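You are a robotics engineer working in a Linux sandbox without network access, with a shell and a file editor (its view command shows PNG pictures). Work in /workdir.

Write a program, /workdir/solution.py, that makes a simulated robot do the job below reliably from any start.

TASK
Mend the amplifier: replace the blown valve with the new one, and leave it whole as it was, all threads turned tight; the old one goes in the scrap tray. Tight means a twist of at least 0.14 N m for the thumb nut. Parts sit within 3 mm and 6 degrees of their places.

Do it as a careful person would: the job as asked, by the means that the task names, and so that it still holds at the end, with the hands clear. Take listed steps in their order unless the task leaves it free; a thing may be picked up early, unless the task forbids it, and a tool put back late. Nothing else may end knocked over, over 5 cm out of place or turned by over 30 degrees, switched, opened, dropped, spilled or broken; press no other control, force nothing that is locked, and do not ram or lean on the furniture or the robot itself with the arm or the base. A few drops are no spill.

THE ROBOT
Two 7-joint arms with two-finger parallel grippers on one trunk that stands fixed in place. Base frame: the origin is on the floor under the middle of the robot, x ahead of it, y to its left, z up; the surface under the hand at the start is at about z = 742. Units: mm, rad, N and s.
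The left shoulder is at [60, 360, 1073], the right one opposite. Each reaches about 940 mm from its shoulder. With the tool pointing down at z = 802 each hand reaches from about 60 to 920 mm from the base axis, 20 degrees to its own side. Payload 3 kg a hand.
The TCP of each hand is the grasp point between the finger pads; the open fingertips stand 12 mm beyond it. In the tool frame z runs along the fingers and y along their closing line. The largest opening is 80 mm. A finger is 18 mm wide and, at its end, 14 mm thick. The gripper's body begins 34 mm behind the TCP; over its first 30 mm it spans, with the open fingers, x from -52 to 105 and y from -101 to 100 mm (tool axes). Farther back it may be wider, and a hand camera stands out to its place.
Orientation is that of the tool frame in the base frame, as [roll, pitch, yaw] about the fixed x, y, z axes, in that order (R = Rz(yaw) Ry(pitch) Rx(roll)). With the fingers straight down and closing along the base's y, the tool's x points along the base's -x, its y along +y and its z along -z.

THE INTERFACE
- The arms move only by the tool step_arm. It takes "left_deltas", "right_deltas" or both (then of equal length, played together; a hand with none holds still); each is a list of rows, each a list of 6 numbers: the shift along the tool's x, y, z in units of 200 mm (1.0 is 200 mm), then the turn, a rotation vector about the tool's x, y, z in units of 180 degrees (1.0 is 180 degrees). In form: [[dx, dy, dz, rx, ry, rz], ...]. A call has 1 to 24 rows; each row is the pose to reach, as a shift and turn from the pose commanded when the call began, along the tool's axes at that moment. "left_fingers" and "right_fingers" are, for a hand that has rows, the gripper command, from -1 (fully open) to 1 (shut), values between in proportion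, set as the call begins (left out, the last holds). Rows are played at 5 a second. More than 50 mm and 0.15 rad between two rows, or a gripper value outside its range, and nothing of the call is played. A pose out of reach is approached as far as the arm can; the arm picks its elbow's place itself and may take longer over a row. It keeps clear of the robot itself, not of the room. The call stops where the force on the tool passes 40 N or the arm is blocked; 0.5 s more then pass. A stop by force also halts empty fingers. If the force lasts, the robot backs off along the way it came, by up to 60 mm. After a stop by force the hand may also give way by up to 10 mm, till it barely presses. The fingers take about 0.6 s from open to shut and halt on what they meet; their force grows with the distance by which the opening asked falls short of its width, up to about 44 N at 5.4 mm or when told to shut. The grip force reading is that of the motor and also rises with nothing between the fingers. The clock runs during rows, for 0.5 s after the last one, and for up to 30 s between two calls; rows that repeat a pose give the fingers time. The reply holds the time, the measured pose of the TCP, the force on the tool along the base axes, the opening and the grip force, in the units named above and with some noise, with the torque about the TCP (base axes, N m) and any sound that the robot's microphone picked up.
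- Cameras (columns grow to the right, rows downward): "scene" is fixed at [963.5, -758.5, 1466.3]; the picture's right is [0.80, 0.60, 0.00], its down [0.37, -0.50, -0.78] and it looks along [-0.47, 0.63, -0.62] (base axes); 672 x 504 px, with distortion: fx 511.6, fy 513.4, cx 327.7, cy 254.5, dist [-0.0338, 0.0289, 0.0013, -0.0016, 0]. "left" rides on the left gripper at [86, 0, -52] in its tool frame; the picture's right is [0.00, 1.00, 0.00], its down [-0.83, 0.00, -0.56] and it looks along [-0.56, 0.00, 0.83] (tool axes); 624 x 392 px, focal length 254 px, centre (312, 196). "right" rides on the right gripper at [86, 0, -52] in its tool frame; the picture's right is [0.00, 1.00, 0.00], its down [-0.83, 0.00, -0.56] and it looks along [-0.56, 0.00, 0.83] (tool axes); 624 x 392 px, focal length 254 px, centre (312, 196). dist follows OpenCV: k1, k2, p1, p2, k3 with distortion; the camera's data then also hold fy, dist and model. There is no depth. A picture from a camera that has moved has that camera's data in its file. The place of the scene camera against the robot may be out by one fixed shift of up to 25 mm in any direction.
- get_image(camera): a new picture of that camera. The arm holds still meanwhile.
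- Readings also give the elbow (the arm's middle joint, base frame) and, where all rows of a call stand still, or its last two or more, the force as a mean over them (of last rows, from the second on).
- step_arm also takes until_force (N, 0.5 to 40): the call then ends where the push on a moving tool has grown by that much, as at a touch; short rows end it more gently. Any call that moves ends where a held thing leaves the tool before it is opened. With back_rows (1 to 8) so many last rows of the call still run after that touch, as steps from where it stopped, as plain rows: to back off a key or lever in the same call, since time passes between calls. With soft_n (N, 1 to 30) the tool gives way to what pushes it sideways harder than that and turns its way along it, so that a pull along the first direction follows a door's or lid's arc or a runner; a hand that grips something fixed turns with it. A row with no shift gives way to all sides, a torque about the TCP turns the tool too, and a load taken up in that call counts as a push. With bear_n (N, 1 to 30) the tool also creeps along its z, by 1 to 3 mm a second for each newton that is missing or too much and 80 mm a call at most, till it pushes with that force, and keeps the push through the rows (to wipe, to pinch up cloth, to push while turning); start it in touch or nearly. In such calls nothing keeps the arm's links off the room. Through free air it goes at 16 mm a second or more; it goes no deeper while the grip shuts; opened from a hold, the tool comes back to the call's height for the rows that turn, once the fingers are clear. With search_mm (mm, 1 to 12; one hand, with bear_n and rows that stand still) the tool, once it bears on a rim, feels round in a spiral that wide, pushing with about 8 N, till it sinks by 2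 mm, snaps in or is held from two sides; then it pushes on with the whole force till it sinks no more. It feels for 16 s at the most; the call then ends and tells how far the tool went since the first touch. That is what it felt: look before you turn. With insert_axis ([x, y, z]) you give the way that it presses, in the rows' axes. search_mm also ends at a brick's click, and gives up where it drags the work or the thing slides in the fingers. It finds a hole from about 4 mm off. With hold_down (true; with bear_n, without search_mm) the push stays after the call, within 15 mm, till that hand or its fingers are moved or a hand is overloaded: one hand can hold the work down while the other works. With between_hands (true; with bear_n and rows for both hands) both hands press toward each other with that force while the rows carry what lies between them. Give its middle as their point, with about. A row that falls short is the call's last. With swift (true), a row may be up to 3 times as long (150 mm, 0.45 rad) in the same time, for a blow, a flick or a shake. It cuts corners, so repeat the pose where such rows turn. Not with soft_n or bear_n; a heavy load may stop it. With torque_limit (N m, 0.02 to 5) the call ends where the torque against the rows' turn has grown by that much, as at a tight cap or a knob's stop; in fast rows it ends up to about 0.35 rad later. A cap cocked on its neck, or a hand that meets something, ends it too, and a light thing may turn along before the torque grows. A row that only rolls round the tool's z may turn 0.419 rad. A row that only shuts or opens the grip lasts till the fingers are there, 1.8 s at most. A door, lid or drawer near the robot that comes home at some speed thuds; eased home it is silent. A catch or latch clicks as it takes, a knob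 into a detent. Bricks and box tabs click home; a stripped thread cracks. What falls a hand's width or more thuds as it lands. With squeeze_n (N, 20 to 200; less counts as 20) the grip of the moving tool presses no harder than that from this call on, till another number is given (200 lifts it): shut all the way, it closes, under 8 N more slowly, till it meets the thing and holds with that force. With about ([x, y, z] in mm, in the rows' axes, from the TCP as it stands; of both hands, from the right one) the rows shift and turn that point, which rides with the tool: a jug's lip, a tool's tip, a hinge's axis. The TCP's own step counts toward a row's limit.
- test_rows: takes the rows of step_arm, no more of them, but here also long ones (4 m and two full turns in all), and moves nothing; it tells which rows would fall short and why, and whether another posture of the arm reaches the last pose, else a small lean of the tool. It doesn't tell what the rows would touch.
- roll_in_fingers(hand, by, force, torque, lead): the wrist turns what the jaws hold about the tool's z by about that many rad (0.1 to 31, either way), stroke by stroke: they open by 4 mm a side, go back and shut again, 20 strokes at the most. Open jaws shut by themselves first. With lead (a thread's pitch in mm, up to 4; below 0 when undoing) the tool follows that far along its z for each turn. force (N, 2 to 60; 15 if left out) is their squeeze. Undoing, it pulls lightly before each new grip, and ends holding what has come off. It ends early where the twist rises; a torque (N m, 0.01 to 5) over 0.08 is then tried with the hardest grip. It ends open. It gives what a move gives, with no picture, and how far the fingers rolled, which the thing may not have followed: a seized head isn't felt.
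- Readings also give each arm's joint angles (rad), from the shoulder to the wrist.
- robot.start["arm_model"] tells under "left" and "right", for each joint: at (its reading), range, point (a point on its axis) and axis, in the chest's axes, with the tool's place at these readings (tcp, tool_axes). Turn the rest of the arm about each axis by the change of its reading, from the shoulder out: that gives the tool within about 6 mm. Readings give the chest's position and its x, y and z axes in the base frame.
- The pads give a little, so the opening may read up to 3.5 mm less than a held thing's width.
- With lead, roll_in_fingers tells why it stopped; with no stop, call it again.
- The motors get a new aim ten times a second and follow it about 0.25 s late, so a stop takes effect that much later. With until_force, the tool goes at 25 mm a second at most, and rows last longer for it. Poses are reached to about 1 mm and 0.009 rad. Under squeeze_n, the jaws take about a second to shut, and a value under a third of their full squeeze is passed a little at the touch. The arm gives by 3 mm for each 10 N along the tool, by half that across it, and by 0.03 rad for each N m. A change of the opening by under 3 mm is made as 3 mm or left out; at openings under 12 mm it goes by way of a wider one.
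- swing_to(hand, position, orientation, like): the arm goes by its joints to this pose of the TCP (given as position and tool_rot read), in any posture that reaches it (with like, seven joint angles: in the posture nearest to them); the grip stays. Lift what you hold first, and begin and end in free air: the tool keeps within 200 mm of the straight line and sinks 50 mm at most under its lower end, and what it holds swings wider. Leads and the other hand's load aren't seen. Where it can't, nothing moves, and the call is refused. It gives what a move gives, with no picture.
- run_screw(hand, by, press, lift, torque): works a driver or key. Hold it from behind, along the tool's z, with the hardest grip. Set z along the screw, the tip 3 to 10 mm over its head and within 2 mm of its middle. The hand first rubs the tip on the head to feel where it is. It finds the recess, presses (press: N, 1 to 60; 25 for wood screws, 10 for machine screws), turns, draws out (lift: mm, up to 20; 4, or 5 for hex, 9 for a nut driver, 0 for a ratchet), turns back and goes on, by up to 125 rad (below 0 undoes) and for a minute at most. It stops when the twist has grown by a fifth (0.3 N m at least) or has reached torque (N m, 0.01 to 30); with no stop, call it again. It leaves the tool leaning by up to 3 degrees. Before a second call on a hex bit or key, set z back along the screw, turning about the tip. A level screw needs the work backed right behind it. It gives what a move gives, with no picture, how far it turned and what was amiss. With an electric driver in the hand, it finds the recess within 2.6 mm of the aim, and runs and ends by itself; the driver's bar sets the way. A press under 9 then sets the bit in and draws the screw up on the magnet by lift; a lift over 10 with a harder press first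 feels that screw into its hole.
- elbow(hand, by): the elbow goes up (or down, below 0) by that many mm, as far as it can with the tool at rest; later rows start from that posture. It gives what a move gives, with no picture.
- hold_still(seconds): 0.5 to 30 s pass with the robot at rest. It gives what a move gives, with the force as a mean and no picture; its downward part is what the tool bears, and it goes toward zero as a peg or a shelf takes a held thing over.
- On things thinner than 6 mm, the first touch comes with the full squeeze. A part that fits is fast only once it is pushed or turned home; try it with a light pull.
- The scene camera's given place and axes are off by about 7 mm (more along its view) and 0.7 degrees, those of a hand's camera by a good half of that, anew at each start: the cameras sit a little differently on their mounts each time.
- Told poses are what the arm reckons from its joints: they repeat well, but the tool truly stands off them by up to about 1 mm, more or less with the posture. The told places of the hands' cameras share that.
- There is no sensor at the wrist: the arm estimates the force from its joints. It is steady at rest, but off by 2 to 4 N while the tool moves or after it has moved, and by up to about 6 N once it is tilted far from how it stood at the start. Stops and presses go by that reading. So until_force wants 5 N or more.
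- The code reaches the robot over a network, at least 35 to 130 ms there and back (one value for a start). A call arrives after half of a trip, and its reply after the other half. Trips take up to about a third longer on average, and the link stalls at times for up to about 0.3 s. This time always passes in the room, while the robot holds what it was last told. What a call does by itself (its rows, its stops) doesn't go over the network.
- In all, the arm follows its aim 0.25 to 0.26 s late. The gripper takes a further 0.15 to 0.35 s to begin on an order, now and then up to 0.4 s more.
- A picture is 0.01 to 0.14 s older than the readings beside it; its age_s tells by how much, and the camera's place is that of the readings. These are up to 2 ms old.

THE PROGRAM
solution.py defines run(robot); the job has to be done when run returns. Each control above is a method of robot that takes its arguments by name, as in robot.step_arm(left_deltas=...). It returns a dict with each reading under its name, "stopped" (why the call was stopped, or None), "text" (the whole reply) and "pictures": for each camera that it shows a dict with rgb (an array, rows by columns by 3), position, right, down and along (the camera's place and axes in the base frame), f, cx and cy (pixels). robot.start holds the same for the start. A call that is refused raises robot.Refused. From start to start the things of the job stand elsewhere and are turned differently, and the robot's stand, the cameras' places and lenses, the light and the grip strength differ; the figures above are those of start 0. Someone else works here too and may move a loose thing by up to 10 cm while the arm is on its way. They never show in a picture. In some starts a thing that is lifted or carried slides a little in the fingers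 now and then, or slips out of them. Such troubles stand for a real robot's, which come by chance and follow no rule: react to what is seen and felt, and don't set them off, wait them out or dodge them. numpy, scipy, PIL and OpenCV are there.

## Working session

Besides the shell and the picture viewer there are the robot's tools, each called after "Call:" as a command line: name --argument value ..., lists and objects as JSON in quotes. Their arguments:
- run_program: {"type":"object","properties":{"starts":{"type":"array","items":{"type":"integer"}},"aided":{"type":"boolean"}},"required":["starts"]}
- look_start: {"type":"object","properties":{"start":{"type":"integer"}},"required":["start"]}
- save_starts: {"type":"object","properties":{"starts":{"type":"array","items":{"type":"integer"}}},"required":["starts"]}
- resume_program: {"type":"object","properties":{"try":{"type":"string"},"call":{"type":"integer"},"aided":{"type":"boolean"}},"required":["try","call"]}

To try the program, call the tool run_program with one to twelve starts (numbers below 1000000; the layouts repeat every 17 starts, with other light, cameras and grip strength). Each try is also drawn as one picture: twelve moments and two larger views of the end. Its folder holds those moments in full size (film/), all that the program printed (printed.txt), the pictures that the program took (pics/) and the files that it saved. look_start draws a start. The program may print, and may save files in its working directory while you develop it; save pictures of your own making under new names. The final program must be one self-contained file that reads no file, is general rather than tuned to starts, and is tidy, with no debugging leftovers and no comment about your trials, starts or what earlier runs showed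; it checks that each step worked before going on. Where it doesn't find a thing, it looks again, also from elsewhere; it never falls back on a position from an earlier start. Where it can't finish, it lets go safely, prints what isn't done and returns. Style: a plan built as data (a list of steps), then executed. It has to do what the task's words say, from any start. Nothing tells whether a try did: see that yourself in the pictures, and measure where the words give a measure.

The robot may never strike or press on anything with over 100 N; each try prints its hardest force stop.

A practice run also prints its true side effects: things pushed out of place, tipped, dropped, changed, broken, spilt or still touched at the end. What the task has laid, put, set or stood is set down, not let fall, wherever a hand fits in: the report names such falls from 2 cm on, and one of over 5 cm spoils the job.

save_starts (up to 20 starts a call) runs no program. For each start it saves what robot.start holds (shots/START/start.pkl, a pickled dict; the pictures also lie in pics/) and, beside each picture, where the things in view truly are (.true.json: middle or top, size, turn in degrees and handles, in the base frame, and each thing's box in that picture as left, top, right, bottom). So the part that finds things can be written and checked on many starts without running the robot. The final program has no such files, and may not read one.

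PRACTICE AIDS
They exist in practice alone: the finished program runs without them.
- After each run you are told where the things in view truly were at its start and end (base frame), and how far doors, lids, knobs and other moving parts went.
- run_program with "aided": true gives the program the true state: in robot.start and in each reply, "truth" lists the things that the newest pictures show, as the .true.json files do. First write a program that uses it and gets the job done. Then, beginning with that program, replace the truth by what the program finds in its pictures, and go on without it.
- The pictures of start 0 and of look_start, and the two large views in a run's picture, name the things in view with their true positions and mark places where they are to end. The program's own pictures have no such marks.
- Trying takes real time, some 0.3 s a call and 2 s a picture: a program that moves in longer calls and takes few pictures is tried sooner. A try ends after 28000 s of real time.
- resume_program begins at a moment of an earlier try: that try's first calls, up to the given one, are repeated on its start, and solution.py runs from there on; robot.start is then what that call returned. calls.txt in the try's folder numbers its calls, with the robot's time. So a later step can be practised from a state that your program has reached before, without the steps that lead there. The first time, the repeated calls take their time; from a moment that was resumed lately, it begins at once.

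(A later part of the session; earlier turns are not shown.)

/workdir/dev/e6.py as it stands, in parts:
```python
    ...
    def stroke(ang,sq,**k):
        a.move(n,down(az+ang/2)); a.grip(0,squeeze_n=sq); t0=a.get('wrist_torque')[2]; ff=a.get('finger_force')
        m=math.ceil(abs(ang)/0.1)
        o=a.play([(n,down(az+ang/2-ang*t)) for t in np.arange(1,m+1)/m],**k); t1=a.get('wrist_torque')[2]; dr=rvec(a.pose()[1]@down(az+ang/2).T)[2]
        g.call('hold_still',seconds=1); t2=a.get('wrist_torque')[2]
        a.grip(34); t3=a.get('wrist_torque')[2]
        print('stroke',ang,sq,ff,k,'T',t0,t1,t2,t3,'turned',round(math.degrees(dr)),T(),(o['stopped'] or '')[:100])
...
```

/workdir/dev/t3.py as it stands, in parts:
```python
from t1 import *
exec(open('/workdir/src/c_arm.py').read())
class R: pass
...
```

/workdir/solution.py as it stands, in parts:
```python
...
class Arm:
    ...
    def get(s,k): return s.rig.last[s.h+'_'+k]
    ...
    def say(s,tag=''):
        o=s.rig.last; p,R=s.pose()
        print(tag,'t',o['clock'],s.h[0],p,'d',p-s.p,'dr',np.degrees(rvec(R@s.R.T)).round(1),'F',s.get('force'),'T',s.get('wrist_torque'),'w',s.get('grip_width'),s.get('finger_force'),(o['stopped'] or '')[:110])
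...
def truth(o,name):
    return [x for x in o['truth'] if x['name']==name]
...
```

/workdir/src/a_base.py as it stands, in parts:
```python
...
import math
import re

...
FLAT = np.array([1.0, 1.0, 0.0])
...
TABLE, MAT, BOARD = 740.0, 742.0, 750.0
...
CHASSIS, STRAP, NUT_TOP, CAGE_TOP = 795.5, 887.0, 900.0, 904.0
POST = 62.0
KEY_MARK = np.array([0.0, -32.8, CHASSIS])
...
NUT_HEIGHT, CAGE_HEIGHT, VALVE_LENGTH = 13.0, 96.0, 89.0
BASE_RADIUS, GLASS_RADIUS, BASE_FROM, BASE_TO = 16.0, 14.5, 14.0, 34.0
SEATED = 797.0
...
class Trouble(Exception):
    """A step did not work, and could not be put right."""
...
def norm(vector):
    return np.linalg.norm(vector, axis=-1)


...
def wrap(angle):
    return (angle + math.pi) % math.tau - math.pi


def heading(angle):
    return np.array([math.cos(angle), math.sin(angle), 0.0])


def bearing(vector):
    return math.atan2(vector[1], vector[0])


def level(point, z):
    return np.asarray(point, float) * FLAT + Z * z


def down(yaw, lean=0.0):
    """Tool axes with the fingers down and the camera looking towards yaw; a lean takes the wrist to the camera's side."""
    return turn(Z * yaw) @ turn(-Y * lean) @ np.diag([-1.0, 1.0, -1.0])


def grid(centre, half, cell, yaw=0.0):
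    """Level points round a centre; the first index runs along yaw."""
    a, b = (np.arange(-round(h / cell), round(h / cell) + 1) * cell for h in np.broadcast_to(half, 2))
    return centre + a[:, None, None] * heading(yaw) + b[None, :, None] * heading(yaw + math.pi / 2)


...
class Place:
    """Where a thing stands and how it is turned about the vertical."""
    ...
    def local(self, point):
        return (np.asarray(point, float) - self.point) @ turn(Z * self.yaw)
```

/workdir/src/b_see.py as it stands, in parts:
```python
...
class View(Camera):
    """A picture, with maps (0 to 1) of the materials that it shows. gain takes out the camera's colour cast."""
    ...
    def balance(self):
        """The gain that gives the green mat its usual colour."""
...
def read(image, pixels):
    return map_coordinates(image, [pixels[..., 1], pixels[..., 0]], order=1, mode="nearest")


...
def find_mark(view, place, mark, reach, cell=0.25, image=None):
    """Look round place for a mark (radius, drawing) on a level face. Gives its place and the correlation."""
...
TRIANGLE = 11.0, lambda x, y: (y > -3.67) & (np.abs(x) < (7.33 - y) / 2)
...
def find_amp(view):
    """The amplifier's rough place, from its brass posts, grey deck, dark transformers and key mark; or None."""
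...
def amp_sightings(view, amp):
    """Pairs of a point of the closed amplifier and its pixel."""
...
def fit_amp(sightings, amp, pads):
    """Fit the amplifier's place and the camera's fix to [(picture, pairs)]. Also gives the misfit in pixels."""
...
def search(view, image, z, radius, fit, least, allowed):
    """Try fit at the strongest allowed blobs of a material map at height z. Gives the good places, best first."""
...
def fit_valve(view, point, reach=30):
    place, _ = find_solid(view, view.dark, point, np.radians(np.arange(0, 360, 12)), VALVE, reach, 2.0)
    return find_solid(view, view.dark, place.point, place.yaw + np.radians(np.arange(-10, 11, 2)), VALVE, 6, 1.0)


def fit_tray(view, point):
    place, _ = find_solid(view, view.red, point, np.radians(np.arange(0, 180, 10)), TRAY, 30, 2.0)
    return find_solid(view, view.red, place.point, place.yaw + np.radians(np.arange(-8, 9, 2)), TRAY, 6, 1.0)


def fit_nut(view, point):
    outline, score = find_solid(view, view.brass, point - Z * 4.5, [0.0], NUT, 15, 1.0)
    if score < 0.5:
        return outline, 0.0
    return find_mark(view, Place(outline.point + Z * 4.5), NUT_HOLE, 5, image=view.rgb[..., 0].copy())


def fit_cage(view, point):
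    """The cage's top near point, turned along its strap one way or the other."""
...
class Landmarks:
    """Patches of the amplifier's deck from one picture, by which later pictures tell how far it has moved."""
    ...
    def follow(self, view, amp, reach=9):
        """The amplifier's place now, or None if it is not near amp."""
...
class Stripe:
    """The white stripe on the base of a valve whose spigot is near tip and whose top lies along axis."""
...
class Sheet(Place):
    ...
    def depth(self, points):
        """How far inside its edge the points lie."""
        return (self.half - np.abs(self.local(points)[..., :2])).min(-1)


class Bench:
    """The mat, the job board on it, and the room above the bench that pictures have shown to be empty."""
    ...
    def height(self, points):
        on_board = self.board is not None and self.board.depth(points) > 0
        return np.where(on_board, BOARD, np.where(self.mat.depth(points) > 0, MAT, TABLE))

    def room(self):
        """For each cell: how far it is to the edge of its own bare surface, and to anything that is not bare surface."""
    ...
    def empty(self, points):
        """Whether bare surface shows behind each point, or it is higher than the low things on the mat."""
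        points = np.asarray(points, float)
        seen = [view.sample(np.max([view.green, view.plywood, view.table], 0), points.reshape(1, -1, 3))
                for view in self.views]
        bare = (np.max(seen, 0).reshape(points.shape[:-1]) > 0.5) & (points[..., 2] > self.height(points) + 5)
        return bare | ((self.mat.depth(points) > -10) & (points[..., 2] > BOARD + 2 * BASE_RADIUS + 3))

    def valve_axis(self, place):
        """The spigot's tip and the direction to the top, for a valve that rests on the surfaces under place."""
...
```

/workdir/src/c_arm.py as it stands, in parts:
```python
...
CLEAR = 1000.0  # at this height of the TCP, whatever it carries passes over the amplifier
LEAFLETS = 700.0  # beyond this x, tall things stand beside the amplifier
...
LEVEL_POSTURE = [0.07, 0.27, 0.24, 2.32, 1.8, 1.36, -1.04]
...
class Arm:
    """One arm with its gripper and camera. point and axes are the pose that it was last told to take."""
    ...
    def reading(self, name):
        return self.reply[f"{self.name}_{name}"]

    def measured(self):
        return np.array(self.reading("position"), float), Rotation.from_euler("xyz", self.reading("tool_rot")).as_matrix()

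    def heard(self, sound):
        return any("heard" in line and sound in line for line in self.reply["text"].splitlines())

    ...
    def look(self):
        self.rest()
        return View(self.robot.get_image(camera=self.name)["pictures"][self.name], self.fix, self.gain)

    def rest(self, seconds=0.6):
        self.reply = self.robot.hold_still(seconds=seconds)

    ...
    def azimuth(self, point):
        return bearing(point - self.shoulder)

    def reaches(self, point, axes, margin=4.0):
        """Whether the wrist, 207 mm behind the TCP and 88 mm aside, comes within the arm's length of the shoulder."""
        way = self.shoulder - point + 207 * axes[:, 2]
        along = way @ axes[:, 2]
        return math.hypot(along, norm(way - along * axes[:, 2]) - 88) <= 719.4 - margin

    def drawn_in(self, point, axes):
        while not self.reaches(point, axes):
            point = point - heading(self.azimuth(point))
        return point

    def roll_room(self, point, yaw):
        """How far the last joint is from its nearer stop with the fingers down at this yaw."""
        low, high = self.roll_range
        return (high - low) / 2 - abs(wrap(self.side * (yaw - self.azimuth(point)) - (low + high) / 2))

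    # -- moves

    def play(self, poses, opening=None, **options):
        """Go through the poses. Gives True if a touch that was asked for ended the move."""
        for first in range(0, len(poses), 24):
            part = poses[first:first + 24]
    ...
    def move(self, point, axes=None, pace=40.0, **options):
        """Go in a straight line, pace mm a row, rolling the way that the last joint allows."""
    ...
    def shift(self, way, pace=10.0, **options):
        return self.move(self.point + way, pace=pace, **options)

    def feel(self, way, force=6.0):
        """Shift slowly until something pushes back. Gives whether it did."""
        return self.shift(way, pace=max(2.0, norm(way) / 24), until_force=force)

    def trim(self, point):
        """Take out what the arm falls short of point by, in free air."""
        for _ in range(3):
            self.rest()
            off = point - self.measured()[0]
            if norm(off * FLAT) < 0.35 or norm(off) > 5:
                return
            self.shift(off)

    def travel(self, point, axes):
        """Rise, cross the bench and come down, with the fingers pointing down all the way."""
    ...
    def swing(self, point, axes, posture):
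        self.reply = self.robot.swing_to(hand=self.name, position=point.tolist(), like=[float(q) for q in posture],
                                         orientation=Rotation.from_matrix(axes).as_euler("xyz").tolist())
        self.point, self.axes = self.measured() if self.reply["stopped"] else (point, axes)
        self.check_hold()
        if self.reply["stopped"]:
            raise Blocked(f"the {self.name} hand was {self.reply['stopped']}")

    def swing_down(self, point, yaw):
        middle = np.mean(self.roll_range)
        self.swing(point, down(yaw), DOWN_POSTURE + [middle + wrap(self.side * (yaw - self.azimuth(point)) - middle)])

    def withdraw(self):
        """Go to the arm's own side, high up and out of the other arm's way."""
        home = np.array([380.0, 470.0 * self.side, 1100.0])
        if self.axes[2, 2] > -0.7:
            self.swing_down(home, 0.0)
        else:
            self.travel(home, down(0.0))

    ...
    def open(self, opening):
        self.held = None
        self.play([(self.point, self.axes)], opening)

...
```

```bash
cd /workdir && python - <<'EOF'
import re
p='src/c_arm.py'; s=open(p).read()
s=s.replace('''        return (high - low) / 2 - abs(wrap(self.side * (yaw - self.azimuth(point)) - (low + high) / 2))
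''','''        return (high - low) / 2 - abs(wrap(self.side * (yaw - self.azimuth(point)) - (low + high) / 2))

    def nearest_yaw(self, point, yaw):
        """The yaw nearest to this one that the last joint allows."""
        return next(yaw + more for more in sorted(np.linspace(-0.6, 0.6, 61), key=abs)
                    if self.roll_room(point, yaw + more) > 0.08)
''')
s=s.replace('''    def trim(self, point):''','''    def lower(self, z, force=6.0):
        """Go straight down till something bears the tool, at most a little past z. Gives how far above z it ends."""
        for again in (True, False):
            self.feel(Z * (z - 7 - self.point[2]), force)
            above = self.measured()[0][2] - z
            if above < 3 or not again:
                return above
            self.shift(Z * 3)

    def rise(self, z, pace=12.0):
        """Go straight up as far as the arm's length allows, and inwards from there."""
        heights = np.linspace(self.point[2], z, math.ceil(abs(z - self.point[2]) / pace) + 2)[1:]
        self.play([(self.drawn_in(level(self.point, height), self.axes, 1.0), self.axes) for height in heights])

    def trim(self, point):''')
s=s.replace('''    def drawn_in(self, point, axes):
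        while not self.reaches(point, axes):''','''    def drawn_in(self, point, axes, margin=4.0):
        while not self.reaches(point, axes, margin):''')
open(p,'w').write(s)
EOF
cat > src/d_job.py <<'EOF'
# ---------------------------------------------------------------------------------------------------- the job

NEAR, FAR = 0, 1
GENTLE, FIRM, HARDEST = 25, 30, 200
NUT_WIDTH, CAGE_WIDTH = 22.0, 46.0
NUT_GRIP, CAGE_GRIP = 8.5, 85.0  # heights of the grips above the part's underside
PITCH = 1.0
STROKES = np.radians([(0, 75), (8, 60), (12, 50), (16, 45), (20, 40), (24, 35)])  # lean, half of the stroke
MEETING = np.array([500.0, 0.0, 1030.0])  # where the valve's middle is when it changes hands

Grip = namedtuple("Grip", "along width crosswise")
BY_TOP, BY_BASE = Grip(72.0, 29.0, False), Grip(19.5, 32.0, False)


def crosswise(along):
    return Grip(along, 32.0 if along < BASE_TO else 29.0, True)


def nut_pose(point, yaw, lean):
    """The pose that has the grooves of the pads at this point of a nut's axis."""
    axes = down(yaw, lean)
    return point - 7 * axes[:, 2], axes


def hand_outline(point, axes):
    """Points on the lowest faces of the gripper's body and camera."""
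    body = [[x, y, -36] for x in (-40, 0, 40) for y in np.linspace(-105, 105, 7)]
    camera = [[x, y, -36] for x in (70, 110) for y in (-28, 0, 28)]
    return point + np.array(body + camera) @ axes.T


def clear_of_leaflets(points):
    return bool(np.all(points[:, 0] < LEAFLETS - 8 + 0.3 * (points[:, 2] - TABLE)))


class Thread:
    """The strokes that turn the nut on one post. The hand leans where the post is too far away to stand over it."""

    def __init__(self, arm, post):
        self.arm, self.point, self.yaw = arm, level(post, STRAP + NUT_GRIP), arm.azimuth(post)
        for self.lean, self.half in STROKES:
            if all(arm.reaches(*self.pose(angle, 20)) for angle in (-self.half, self.half)):
                return
        raise Trouble("a thumb nut is out of reach")

    def pose(self, angle, above=0.0):
        return nut_pose(self.point + Z * above, self.yaw + angle, self.lean)

    def sweep(self, way, rise=0.0):
        """Swing the hand from one end of the stroke to the other; way is 1 for anticlockwise."""
        count = math.ceil(2 * self.half / (0.14 if self.lean else 0.33))
        self.arm.play([self.pose(way * self.half * (2 * t - 1), rise * t) for t in np.arange(1, count + 1) / count])
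        self.point = self.point + Z * rise

    def grip(self, force):
        if not self.arm.grip(NUT_WIDTH, force):
            raise Trouble("the fingers missed the thumb nut")
        self.centre()

    def centre(self):
        """Follow the nut where it pulls the hand aside, so that the strokes do not shove the amplifier."""
        pulled, across = self.arm.measured()[0] - self.arm.point, self.arm.axes[:, 1]
        self.point = self.point + 0.4 * across * (pulled @ across)

    def turn(self, way, follow=True):
        """One stroke with the nut in the fingers. Gives its angle."""
        self.sweep(way, way * PITCH * self.half / math.pi if follow else 0.0)
        self.centre()
        return 2 * self.half

    def reset(self, way):
        """Let go and swing back for the next stroke. Gives the twist that the nut bore."""
        twist = self.arm.reading("wrist_torque")[2]
        self.arm.open(34)
        twist -= self.arm.reading("wrist_torque")[2]
        self.sweep(-way)
        return twist

    def is_free(self):
        """Pull lightly: a nut that is off its thread comes along."""
        arm, before = self.arm, self.arm.measured()[0][2]
        arm.play([(arm.point + Z * 3, arm.axes)] * 2)
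        free = arm.measured()[0][2] - before > 1.7
        if not free:
            arm.shift(-Z * 3)
        return free


class Job:
    def __init__(self, robot):
        self.left, self.right = Arm(robot, "left"), Arm(robot, "right")
        self.arm = self.other = None  # the arm that works at the amplifier, and the other one
        self.bench = self.amp = self.landmarks = self.tray = self.valve = None
        self.posts, self.turns, self.nuts, self.cage, self.cage_turn = None, {}, {}, None, 0.0
        self.holder = self.grip = None  # the arm that holds a valve, and how

    # -- looking

    def survey(self):
        views = []
        for arm, spots in ((self.right, [(400, -400), (400, -600)]), (self.left, [(450, 100), (640, 130)])):
            for x, y in spots:
                arm.move(np.array([x, y, 1100.0]), down(0.0), 45.0)
                view = arm.look()
                arm.gain = arm.gain * view.balance()
                views.append(View(view.data, arm.fix, arm.gain))
        self.bench = Bench(views)
        self.tray, self.valve = self.trays_in(views[:2]), self.valves_in(views[:2])
        self.amp = find_amp(views[-1]) or self.search_amp(self.left)
        ends = [self.amp(X * side * POST) for side in (1, -1)]
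        self.arm, self.other = sorted((self.left, self.right),
                                      key=lambda arm: max(norm((end - arm.shoulder) * FLAT) for end in ends))
        self.posts = sorted((X * POST, -X * POST), key=lambda post: norm(self.amp(post) - self.arm.shoulder))
        self.other.withdraw()

    def search_amp(self, arm):
        for y in (130, -60, 320):
            arm.travel(np.array([640.0, y * arm.side, 1090.0]), down(0.0))
            amp = find_amp(arm.look())
            if amp:
                return amp
        raise Trouble("I cannot find the amplifier")

    def on_bench(self, points):
        return self.bench.mat.depth(points) > -10

    def trays_in(self, views):
        found = (search(view, view.red, BOARD + 12, 40, fit_tray, 0.6, self.on_bench) for view in views)
        return next((places[0] for places in found if places), None)

    def valves_in(self, views):
        def allowed(points):
            return self.on_bench(points) & (self.tray is None or norm((points - self.tray.point) * FLAT) > 45)

        found = (search(view, view.dark, BOARD + 13, 20, fit_valve, 0.5, allowed) for view in views)
        return next((places[0] for places in found if places), None)

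    def views_round(self, place):
        """Pictures by the right hand: from above place, if there is one, and then from all along the mat."""
        spots = [level(self.bench.mat.point, 1050) + Y * y for y in (0, 170, -170)]
        for spot in ([level(place.point, CLEAR)] if place else []) + spots:
            self.right.travel(spot, down(0.0))
            yield self.right.look()

    def look_at_amp(self):
        """A picture from above the socket with the camera at the front."""
        axes = down(self.amp.yaw + math.pi / 2)
        self.arm.travel(self.arm.drawn_in(self.amp(Z * CLEAR), axes), axes)
        return self.arm.look()

    def measure_amp(self):
        arm = self.arm
        arm.open(80)
        self.amp = find_amp(self.look_at_amp()) or self.search_amp(arm)
        sightings = []
        for aside in (0.0, -0.7, 0.7):
            axes = down(self.amp.yaw + math.pi / 2 + aside)
            arm.move(arm.drawn_in(self.amp(Z * 940) + axes[:, 0] * 35, axes), axes)
            view = arm.look()
            sightings.append((view.data, amp_sightings(view, self.amp)))
        if sum(len(pairs) for _, pairs in sightings) < 22:
            raise Trouble("I cannot make out the cage")
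        self.amp, arm.fix, misfit = fit_amp(sightings, self.amp, arm.pads)
        view = self.look_at_amp()
        mark, likeness = find_mark(view, Place(self.amp(KEY_MARK), self.amp.yaw), TRIANGLE, 8)
        if misfit > 1.0 or likeness < 0.65 or norm(mark.point - self.amp(KEY_MARK)) > 2.5:
            raise Trouble("the pictures of the amplifier do not agree")
        self.landmarks = Landmarks(view, self.amp)

    def track_amp(self):
        """Find out where the amplifier stands now: it creeps while it is worked on, and somebody may move it."""
        for _ in range(4):
            view = self.look_at_amp()
            amp = self.landmarks.follow(view, self.amp)
            near = amp is not None and norm(amp.point - self.amp.point) < 4
            self.amp = amp or find_amp(view) or self.search_amp(self.arm)
            if near:
                return
        raise Trouble("I have lost sight of the amplifier")

    def parking(self, radius, height, poses, keep_off):
        """A bare spot near the amplifier, and the turn of the hand there. poses gives a yaw's tool pose over a spot."""
        bench, arm = self.bench, self.arm
        even, bare = bench.room()
        cost = (norm(bench.points - self.amp.point) + 8 * np.maximum(radius + 15 - even, 0)
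                + 4 * np.maximum(radius + 40 - bare, 0))
        usable = (even >= radius) & (bare >= radius + 12) & (norm((bench.points - arm.shoulder) * FLAT) < 770)
        usable &= (bench.points[..., 0] > 300) & (bench.points[..., 0] < LEAFLETS - 30)
        for place, least, better in keep_off:
            if place is not None:
                apart = norm((bench.points - place.point) * FLAT)
                usable &= apart > least
                cost += 3 * np.maximum(better - apart, 0)
        spots = bench.points[::3, ::3][usable[::3, ::3]][np.argsort(cost[::3, ::3][usable[::3, ::3]])]
        for spot in spots:
            spot = level(spot, bench.height(spot))
            for yaw in arm.azimuth(spot) + np.radians([0, -30, 30, -60, 60, -90, 90]):
                point, axes, more = poses(spot, yaw)
                outline = hand_outline(point, axes)
                amp_side = np.abs(self.amp.local(np.r_[outline, more])[:, :2] - [-52, 0]) - [140, 70]
                if (arm.roll_room(spot, yaw) > 0.3 and clear_of_leaflets(outline) and amp_side.max(1).min() > 30
                        and bench.empty(np.r_[outline[outline[:, 2] < 855], more]).all()):
                    return Place(spot + Z * height, yaw)
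        raise Trouble("I see no bare spot to put a part down")

    # -- the thumb nuts

    def reach_nut(self, index, way):
        """Bring the open fingers round the nut on its post, ready for a stroke."""
        self.track_amp()
        thread = Thread(self.arm, self.amp(self.posts[index]))
        self.arm.open(34)
        self.arm.travel(*thread.pose(-way * thread.half, 25))
        self.arm.trim(self.arm.point)
        if self.arm.feel(-Z * 25, 8):
            raise Trouble("the fingers met something beside the thumb nut")
        return thread

    def unscrew_nut(self, index):
        thread, turned = self.reach_nut(index, 1), 0.0
        while turned < 10 * math.tau:
            thread.grip(HARDEST if turned < math.pi else GENTLE)
            turned += thread.turn(1)
            if turned > 4 * math.tau and thread.is_free():
                self.turns[index] = turned
                self.arm.rise(self.arm.point[2] + 20)
                return
            thread.reset(1)
        raise Trouble("the thumb nut does not come off")

    def park_nut(self, index):
        arm = self.arm
        lean = Thread(arm, self.amp(self.posts[index])).lean

        def poses(spot, yaw):
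            fingers = [spot + Z * 12 + heading(yaw + math.pi / 2) * y for y in (-35, 35)]
            return *nut_pose(spot + Z * NUT_GRIP, yaw, lean), np.array(fingers)

        keep_off = [(self.tray, 110, 150), (self.valve, 100, 150)] + [(nut, 60, 70) for nut in self.nuts.values()]
        nut = self.parking(17, NUT_HEIGHT, poses, keep_off)
        point, axes = nut_pose(nut.point + Z * (NUT_GRIP - NUT_HEIGHT), nut.yaw, lean)
        arm.travel(point + Z * 30, axes)
        if abs(arm.lower(point[2])) > 6:
            raise Trouble("the thumb nut did not come down on the bench")
        arm.open(40)
        self.nuts[index] = nut
        arm.rise(point[2] + 60)

    def fetch_nut(self, index):
        arm, nut = self.arm, self.nuts[index]
        lean = Thread(arm, self.amp(self.posts[index])).lean
        arm.open(40)
        arm.travel(*nut_pose(nut.point + Z * 45, nut.yaw, lean))
        seen, score = fit_nut(arm.look(), nut.point)
        if score < 0.7:
            raise Trouble("I cannot find the thumb nut")
        point, axes = nut_pose(seen.point + Z * (NUT_GRIP - NUT_HEIGHT), nut.yaw, lean)
        arm.move(point + Z * 20, pace=15.0)
        arm.trim(point + Z * 20)
        if arm.feel(-Z * 20, 8) or not arm.grip(NUT_WIDTH, GENTLE):
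            raise Trouble("the fingers missed the thumb nut")
        arm.rise(point[2] + 40)

    def screw_nut(self, index):
        arm = self.arm
        self.track_amp()
        thread = Thread(arm, self.amp(self.posts[index]))
        seated = thread.point[2]
        arm.travel(*thread.pose(thread.half, 25))
        arm.move(thread.pose(thread.half, 12)[0], pace=7.0)
        arm.trim(arm.point)
        above = arm.lower(thread.pose(0, 6)[0][2])
        thread.point = thread.point + Z * (6 + above - 1.2)
        turned = thread.turn(-1)
        if thread.is_free():
            raise Trouble("the thumb nut did not take the thread")
        tight = 0
        while tight < 3:
            if turned > 12 * math.tau:
                raise Trouble("the thumb nut does not get tight")
            twist = thread.reset(-1)
            home = turned > self.turns[index]
            tight += home
            thread.grip(HARDEST if home else GENTLE)
            turned += thread.turn(-1, thread.point[2] > seated)
        arm.open(34)
        arm.rise(arm.point[2] + 25)

    # -- the cage

    def lift_cage(self):
        arm = self.arm
        self.track_amp()
        point = self.amp(Z * (CAGE_TOP - CAGE_HEIGHT + CAGE_GRIP))
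        self.cage_turn = max((0.0, math.pi), key=lambda more: arm.roll_room(point, self.amp.yaw + more))
        self.take_cage(point, self.amp.yaw + self.cage_turn)

    def take_cage(self, point, yaw):
        arm = self.arm
        arm.open(66)
        arm.travel(point + Z * 30, down(yaw))
        arm.trim(arm.point)
        if arm.feel(-Z * 30, 8) or not arm.grip(CAGE_WIDTH, FIRM):
            raise Trouble("the fingers missed the cage")
        arm.rise(point[2] + 15, 4.0)
        arm.rise(CLEAR)

    def park_cage(self):
        arm = self.arm

        def poses(spot, yaw):
            strap = [spot + Z * (CAGE_HEIGHT - 22) + heading(yaw) * x for x in (-85, -60, 60, 85)]
            return spot + Z * CAGE_GRIP, down(yaw), np.array(strap)

        keep_off = [(self.tray, 220, 330), (self.valve, 220, 330)] + [(nut, 55, 70) for nut in self.nuts.values()]
        cage = self.parking(28, CAGE_HEIGHT, poses, keep_off)
        point = cage.point + Z * (CAGE_GRIP - CAGE_HEIGHT)
        arm.travel(point + Z * 30, down(cage.yaw))
        if abs(arm.lower(point[2])) > 6:
            raise Trouble("the cage did not come down on the bench")
        arm.open(70)
        self.cage = cage
        arm.rise(point[2] + 60)

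    def fetch_cage(self):
        arm = self.arm
        arm.open(70)
        arm.travel(self.cage.point + Z * 50, down(self.cage.yaw))
        seen, score = fit_cage(arm.look(), self.cage.point)
        if score < 0.7:
            raise Trouble("I cannot find the cage")
        yaw = self.cage.yaw + wrap(2 * (seen.yaw - self.cage.yaw)) / 2
        self.take_cage(seen.point + Z * (CAGE_GRIP - CAGE_HEIGHT), yaw)

    def refit_cage(self):
        arm = self.arm
        self.track_amp()
        point, axes = self.amp(Z * (CAGE_TOP - CAGE_HEIGHT + CAGE_GRIP)), down(self.amp.yaw + self.cage_turn)
        arm.travel(arm.drawn_in(level(point, CLEAR), axes), axes)
        arm.play([(arm.drawn_in(point + Z * up, axes, 1.0), axes) for up in (95, 85)])
        arm.trim(arm.point)
        for up in (60, 20):
            if arm.feel(arm.drawn_in(point + Z * up, axes, 1.0) - arm.point, 7):
                raise Trouble("the cage caught on the valve")
        arm.trim(point + Z * 20)
        if arm.lower(point[2]) > 3:
            raise Trouble("the cage's strap missed the posts")
        arm.open(66)
        arm.rise(point[2] + 40)

    # -- the valves

    def pull_valve(self):
        arm = self.arm
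        self.track_amp()
        point = self.amp(Z * (SEATED + BY_TOP.along))
        arm.open(44)
        arm.move(point + Z * 40)
        arm.trim(arm.point)
        if arm.feel(-Z * 40, 8) or not arm.grip(BY_TOP.width, FIRM):
            raise Trouble("the fingers missed the blown valve")
        arm.rise(point[2] + 30, 3.0)
        arm.rise(CLEAR)
        self.holder, self.grip = arm, BY_TOP

    def meeting_pose(self, arm, grip, roll=0.0, back=0.0):
        """The pose in which arm holds the valve at the meeting place, its top towards the amplifier's arm."""
        point = MEETING + Y * self.arm.side * (grip.along - VALVE_LENGTH / 2)
        if grip.crosswise:
            return point + Z * (2 + back), down(math.pi / 2)
        return point + Y * arm.side * back, np.array([-X, -Z * arm.side, -Y * arm.side]).T @ turn(Z * roll)

    def come_to_meeting(self, arm, grip, back):
        """Bring arm, turned for this grip, to a stand back mm short of the meeting place."""
        point, axes = self.meeting_pose(arm, grip, back=back)
        aside = level(MEETING + Y * arm.side * 260, max(point[2], 1060))
        if arm.axes[:, 2] @ axes[:, 2] < 0.7:
            if arm.axes[2, 2] < -0.7:
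                arm.travel(aside, arm.axes)
                arm.swing(aside, axes, LEVEL_POSTURE)
            else:
                arm.move(aside)
                arm.swing_down(aside, math.pi / 2)
        elif grip.crosswise:
            arm.travel(aside, axes)
        if grip.crosswise:
            arm.move(level(point, aside[2]), axes)
        arm.move(point, axes)

    def hand_over(self, taker, grip):
        giver = self.holder
        if norm(giver.point - self.meeting_pose(giver, self.grip)[0]) > 5:
            self.come_to_meeting(giver, self.grip, 0.0)
            giver.trim(giver.point)
        taker.open(54)
        self.come_to_meeting(taker, grip, 70.0)
        self.take_over(taker, grip)

    def take_over(self, taker, grip):
        giver = self.holder
        taker.trim(taker.point)
        if taker.feel(self.meeting_pose(taker, grip)[0] - self.meeting_pose(taker, grip, back=70.0)[0], 8):
            raise Trouble("the fingers met the valve on their way round it")
        if not taker.grip(grip.width, FIRM):
            raise Trouble("the fingers missed the valve")
        giver.open(50)
        self.holder, self.grip = taker, grip
        giver.shift(-70 * giver.axes[:, 2], 20.0)

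    def pass_to_tray_hand(self):
        if self.arm is self.right:
            self.hand_over(self.left, BY_BASE)
        self.hand_over(self.right, crosswise(24.0 if self.arm is self.left else 62.0))
        self.left.shift(Y * 150, 40.0)

    def scrap_valve(self):
        arm = self.right
        self.tray = self.trays_in(self.views_round(self.tray))
        if self.tray is None:
            raise Trouble("I cannot find the scrap tray")
        middle = level(self.tray.point, self.bench.height(grid(self.tray.point, 30, 30, self.tray.yaw)).max() + 20)
        ahead = self.arm.side * (self.grip.along - VALVE_LENGTH / 2)
        yaw = max((self.tray.yaw, self.tray.yaw + math.pi), key=lambda yaw: min(arm.roll_room(middle, yaw), 0.5)
                  + clear_of_leaflets(hand_outline(middle + heading(yaw) * ahead, down(yaw))))
        arm.travel(middle + heading(yaw) * ahead + Z * 110, down(yaw))
        tray, score = fit_tray(arm.look(), level(middle, middle[2] - 8))
        if score < 0.6:
            raise Trouble("the scrap tray is not where it was")
        self.tray, yaw = tray, yaw + wrap(2 * (tray.yaw - yaw)) / 2
        point = level(tray.point, middle[2]) + heading(yaw) * ahead
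        arm.move(point + Z * 35, down(yaw), 25.0)
        if arm.lower(point[2]) > 6:
            raise Trouble("the valve did not come down in the scrap tray")
        arm.open(42)
        self.holder = None
        arm.rise(point[2] + 60)

    def fetch_valve(self):
        arm = self.right
        arm.open(50)
        self.valve = self.valves_in(self.views_round(self.valve))
        if self.valve is None:
            raise Trouble("I cannot find the new valve")
        grip = crosswise(24.0 if self.arm is self.left else 62.0)
        point, axes = self.pick_pose(grip)
        arm.travel(point + Z * 90, axes)
        middle = self.bench.valve_axis(self.valve)
        self.valve, score = fit_valve(arm.look(), middle[0] + middle[1] * VALVE_LENGTH / 2)
        if score < 0.5:
            raise Trouble("the new valve is not where it was")
        point, axes = self.pick_pose(grip)
        arm.move(point - 35 * axes[:, 2], axes, 25.0)
        arm.trim(arm.point)
        arm.feel(35 * axes[:, 2], 7)
        if norm(arm.measured()[0] - point) > 5 or not arm.grip(grip.width, FIRM):
            raise Trouble("the fingers missed the new valve")
        self.holder, self.grip = arm, grip
        arm.rise(point[2] + 60)

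    def pick_pose(self, grip):
        """The right hand's pose across the lying valve, rolled about it where a leaflet would be in the way."""
        tip, axis = self.bench.valve_axis(self.valve)
        ahead = axis * self.arm.side
        yaw = self.right.nearest_yaw(tip, bearing(ahead))
        for roll in np.radians([0, 6, -6, 12, -12, 18, -18]):
            axes = down(yaw, math.asin(ahead[2])) @ turn(X * roll)
            point = tip + axis * grip.along - 2 * axes[:, 2]
            if clear_of_leaflets(hand_outline(point, axes)):
                return point, axes
        raise Trouble("the new valve lies too close to a leaflet")

    def pass_to_amp_hand(self):
        if self.arm is self.right:
            self.hand_over(self.left, BY_BASE)
        self.hand_over(self.arm, BY_TOP)

    def stripe_in(self, view):
        """The stripe of the valve in the amplifier's hand and its angle from the camera's side, or None."""
        point, axes = self.arm.measured()
        stripe = Stripe(view, point + axes[:, 2] * self.grip.along, -axes[:, 2])
        stripe.roll = bearing(stripe.direction @ axes)
        return stripe if stripe.score > 0.5 else None

    def find_stripe(self):
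        arm, other = self.arm, self.other
        stripe = self.stripe_in(arm.look())
        if stripe:
            return stripe
        self.come_to_meeting(other, BY_BASE, 70.0)
        other.open(80)
        other.move(self.meeting_pose(other, BY_BASE, back=10.0)[0])
        for roll in (2.1, -2.1, 1.05, -1.05, 0.0):
            arm.move(*self.meeting_pose(arm, BY_TOP, roll))
            arm.rest()
            stripe = self.stripe_in(other.look())
            if stripe:
                other.move(self.meeting_pose(other, BY_BASE, back=70.0)[0])
                return stripe
        raise Trouble("I cannot find the stripe on the new valve")

    def key_valve(self):
        """Take the valve afresh, with the other hand's help, till its stripe faces the camera."""
        arm, other = self.arm, self.other
        for _ in range(3):
            roll = self.find_stripe().roll
            if abs(roll) < 0.45:
                other.withdraw()
                arm.swing_down(level(MEETING + Y * arm.side * 100, 1080), 0.0)
                return
            arm.move(*self.meeting_pose(arm, BY_TOP, -roll / 2))
            arm.trim(self.meeting_pose(arm, BY_TOP)[0])
            self.hand_over(other, BY_BASE)
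            arm.move(*self.meeting_pose(arm, BY_TOP, roll / 2, 70.0))
            self.take_over(arm, BY_TOP)
        raise Trouble("I cannot turn the new valve to its key")

    def plug_valve(self):
        arm = self.arm
        self.track_amp()
        stripe = self.stripe_in(arm.look())
        if stripe is None:
            raise Trouble("I cannot find the stripe on the new valve")
        axes = down(self.amp.yaw + math.pi / 2 + stripe.roll)
        point = self.amp(Z * (SEATED + self.grip.along)) - axes @ (stripe.offset @ arm.axes)
        inward = -heading(arm.azimuth(point))
        for x, y in ((0, 0), (2.5, 0), (-2.5, 0), (0, 2), (0, -2), (5, 0), (-5, 0)):
            aim = point + axes @ [x, y, 0]
            arm.move(aim + Z * 22, axes, 25.0)
            arm.trim(aim + Z * 22)
            arm.feel(-Z * 30, 7)
            arm.feel(inward * 3 - Z * 30, 22)
            if arm.heard("snap"):
                break
            arm.shift(Z * 12)
        else:
            raise Trouble("the new valve does not go into the socket")
        arm.trim(level(point, arm.measured()[0][2]))
        arm.open(44)
        self.holder = None
        arm.rise(point[2] + 40)

    def clear_hands(self):
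        for arm in (self.arm, self.other):
            arm.withdraw()


PLAN = [
    ("look over the bench", Job.survey),
    ("measure the amplifier", Job.measure_amp),
    ("unscrew the far thumb nut", Job.unscrew_nut, FAR),
    ("put the far thumb nut aside", Job.park_nut, FAR),
    ("unscrew the near thumb nut", Job.unscrew_nut, NEAR),
    ("put the near thumb nut aside", Job.park_nut, NEAR),
    ("lift the cage off", Job.lift_cage),
    ("put the cage aside", Job.park_cage),
    ("pull the blown valve", Job.pull_valve),
    ("take the blown valve crosswise", Job.pass_to_tray_hand),
    ("lay the blown valve in the scrap tray", Job.scrap_valve),
    ("pick up the new valve", Job.fetch_valve),
    ("take the new valve by its top", Job.pass_to_amp_hand),
    ("turn the new valve to its key", Job.key_valve),
    ("push the new valve home", Job.plug_valve),
    ("pick up the cage", Job.fetch_cage),
    ("put the cage back", Job.refit_cage),
    ("pick up the near thumb nut", Job.fetch_nut, NEAR),
    ("screw the near thumb nut tight", Job.screw_nut, NEAR),
    ("pick up the far thumb nut", Job.fetch_nut, FAR),
    ("screw the far thumb nut tight", Job.screw_nut, FAR),
    ("take the hands clear", Job.clear_hands),
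]


def run(robot):
    job = Job(robot)
    for done, (name, step, *arguments) in enumerate(PLAN):
        try:
            step(job, *arguments)
        except (Trouble, robot.Refused) as trouble:
            print(f"Stopped: {trouble}. Not done: " + "; ".join(item[0] for item in PLAN[done:]) + ".")
            return
    print("The amplifier is mended.")
EOF
sed -i 's/^import re$/import re\nfrom collections import namedtuple/' src/a_base.py
cat > src/dbg.py <<'EOF'


# ---------------------------------------------------------------- development logging only
import pickle, traceback, base64, zlib, functools
np.set_printoptions(precision=1, suppress=True, linewidth=220)
RESUME = None
class Spy:
    def __init__(s, robot):
        s.r, s.start, s.Refused, s.calls, s.pics, s.truth, s.clock = robot, robot.start, robot.Refused, 0, 0, {}, 0
        s.note(robot.start)
    def note(s, o):
        for name in {t['name'] for t in o.get('truth', [])}:
            s.truth[name] = [t for t in o['truth'] if t['name'] == name and 'centre' in t]
        s.fresh = {t['name'] for t in o.get('truth', [])}
    def __getattr__(s, name):
        f = getattr(s.r, name)
        def call(**k):
            o = f(**k); s.calls += 1; s.clock = o.get('clock', s.clock)
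            if name == 'get_image':
                s.pics += 1; s.note(o)
                pickle.dump(dict(o, pictures={c: dict(p, rgb=None) for c, p in o['pictures'].items()}), open(f'm{s.pics:03d}.pkl', 'wb'))
            for l in o['text'].split('\n'):
                if 'heard' in l: print(f'      [{s.calls}] {l}')
            if o.get('stopped') and 'as much as was asked' not in o['stopped']: print(f'      [{s.calls}] STOP', o['stopped'][:200])
            extra = [l for l in o['text'].split('\n') if any(w in l for w in ('short', 'slid', 'slip', 'left the', 'reach'))]
            if extra: print(f'      [{s.calls}] NOTE', ' | '.join(extra)[:300])
            return o
        return call
def TT(name, near=None):
    ts = SPY.truth.get(name, [])
    if near is not None and ts: ts = [min(ts, key=lambda t: norm(np.array(t['centre']) - near))]
    return [(t['centre'], t['yaw'], t['tilt']) for t in ts] if name in SPY.fresh else '-'
def fmt(v):
    if isinstance(v, Place): return f'<{v.point} {math.degrees(v.yaw):.1f}>'
    if isinstance(v, (tuple, list)): return '(' + ', '.join(fmt(x) for x in v) + ')'
    if isinstance(v, (float, np.floating)): return f'{v:.2f}'
    if isinstance(v, Stripe): return f'<stripe sc {v.score:.2f} roll {math.degrees(getattr(v, "roll", 0)):.1f} ang {math.degrees(v.angle):.0f} aside {v.aside:.1f} along {v.along:.1f} outl {v.outline:.2f}>'
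    if isinstance(v, Arm): return v.name
    return str(v)
def watch(owner, name, say):
    f = owner[name] if isinstance(owner, dict) else getattr(owner, name)
    @functools.wraps(f)
    def g(*a, **k):
        r = f(*a, **k); t = say(r, *a, **k)
        if t: print(f'    [{SPY.calls} p{SPY.pics}] {name}: {t}')
        return r
    if isinstance(owner, dict): owner[name] = g
    else: setattr(owner, name, g)
def st(a): return f'{a.name[0]} {a.measured()[0]} d{a.measured()[0] - a.point} F{a.reading("force")} w{a.reading("grip_width")}/{a.reading("finger_force")}'
G = globals()
exec(open('/workdir/src/dbg_watch.py').read()) if False else None
#WATCH
def state(job):
    d = dict(job.__dict__)
    for h in ('left', 'right'): d[h] = {k: v for k, v in d[h].__dict__.items() if k not in ('robot', 'reply')}
    for k, v in list(d.items()):
        if isinstance(v, Arm): d[k] = ('ARM', v.name)
    return d
_run = run
def run(robot):
    global SPY
    SPY = Spy(robot)
    for i, (name, step, *args) in enumerate(PLAN):
        def wrapped(job, *a, step=step, name=name, i=i):
            print(f'{i} {name} (call {SPY.calls}, pic {SPY.pics}, t {SPY.clock})')
            try: return step(job, *a)
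            except Exception as e:
                print('   !!', type(e).__name__, e, '|', ' < '.join(f'{f.name}:{f.lineno}' for f in traceback.extract_tb(e.__traceback__)[::-1][:6]))
                for arm in (job.left, job.right): print('     ', st(arm), arm.reading('joint angles'))
                for c in ('left', 'right', 'scene'): SPY.get_image(camera=c)
                raise
        PLAN[i] = (name, wrapped, *args)
    _run(SPY)
EOF
cat > src/dbg_watch.py <<'EOF'
watch(G, 'fit_amp', lambda r, si, *a: f'{fmt(r[0])} rms {r[2]:.2f} n {[len(p) for _, p in si]} truth {TT("valve cage")}')
watch(Job, 'survey', lambda r, j: f'arm {j.arm.name} amp {fmt(j.amp)} tray {fmt(j.tray)} valve {fmt(j.valve)} pads {j.left.pads.score:.2f} {j.right.pads.score:.2f}')
watch(Landmarks, 'follow', lambda r, *a: f'{fmt(r)} truth {TT("valve amplifier")} cage {TT("valve cage")} nuts {TT("thumb nut")} new {TT("new valve")}')
watch(Job, 'parking', lambda r, *a: fmt(r))
watch(Arm, 'lower', lambda r, a, *x: f'{r:.1f} {st(a)}')
watch(Arm, 'feel', lambda r, a, w, *x: f'touched {st(a)}' if r else '')
watch(Arm, 'grip', lambda r, a, w, f: f'{r} {st(a)}' if w != NUT_WIDTH or not r else '')
watch(Thread, 'is_free', lambda r, t: f'{r} {t.point} {st(t.arm)}' if r or t.arm.point[2] < 0 else '')
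watch(Thread, 'reset', lambda r, t, way: f'{r:.2f} {t.point}' if way < 0 else '')
watch(G, 'fit_nut', lambda r, v, p: f'{fmt(r)} truth {TT("thumb nut", p)}')
watch(G, 'fit_cage', lambda r, v, p: f'{fmt(r)} truth {TT("valve cage")}')
watch(G, 'fit_tray', lambda r, v, p: f'{fmt(r)} truth {TT("scrap tray")}' if r[1] > .5 else '')
watch(G, 'fit_valve', lambda r, v, p: f'{fmt(r)} truth {TT("new valve")} old {TT("blown valve")}' if r[1] > .4 else '')
watch(Stripe, '__init__', lambda r, s, *a: f'{fmt(s)} truth {TT("new valve")}')
watch(Job, 'stripe_in', lambda r, *a: fmt(r) if r else '')
EOF
cat > mk.sh <<'EOF'
#!/bin/bash
# usage: mk.sh [dbg]
cd /workdir
python - "$@" <<'PY'
import sys,glob
s='\n\n'.join(open(f).read().rstrip('\n')+'\n' for f in sorted(glob.glob('src/[a-z]_*.py')))
if len(sys.argv)>1:
    d=open('src/dbg.py').read().replace("exec(open('/workdir/src/dbg_watch.py').read()) if False else None\n#WATCH",open('src/dbg_watch.py').read())
    s+=d
    for f in sys.argv[2:]: s+='\n'+open(f).read()
open('solution.py','w').write(s)
compile(s,'solution.py','exec')
PY
EOF
chmod +x mk.sh; ./mk.sh dbg; wc -l solution.py; tail -c 300 src/a_base.py; head -c 200 src/b_see.py
```

```text
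1388 solution.py
point, yaw=0.0):
        self.point, self.yaw = np.asarray(point, float), float(yaw)

    def __call__(self, local):
        return self.point + np.asarray(local, float) @ turn(Z * self.yaw).T

    def local(self, point):
        return (np.asarray(point, float) - self.point) @ turn(Z * self.yaw)


# ---------------------------------------------------------------------------------------------------- pictures

class Camera:
    """A pinhole camera. fix is the shift and the turn, in its own axes, 
```

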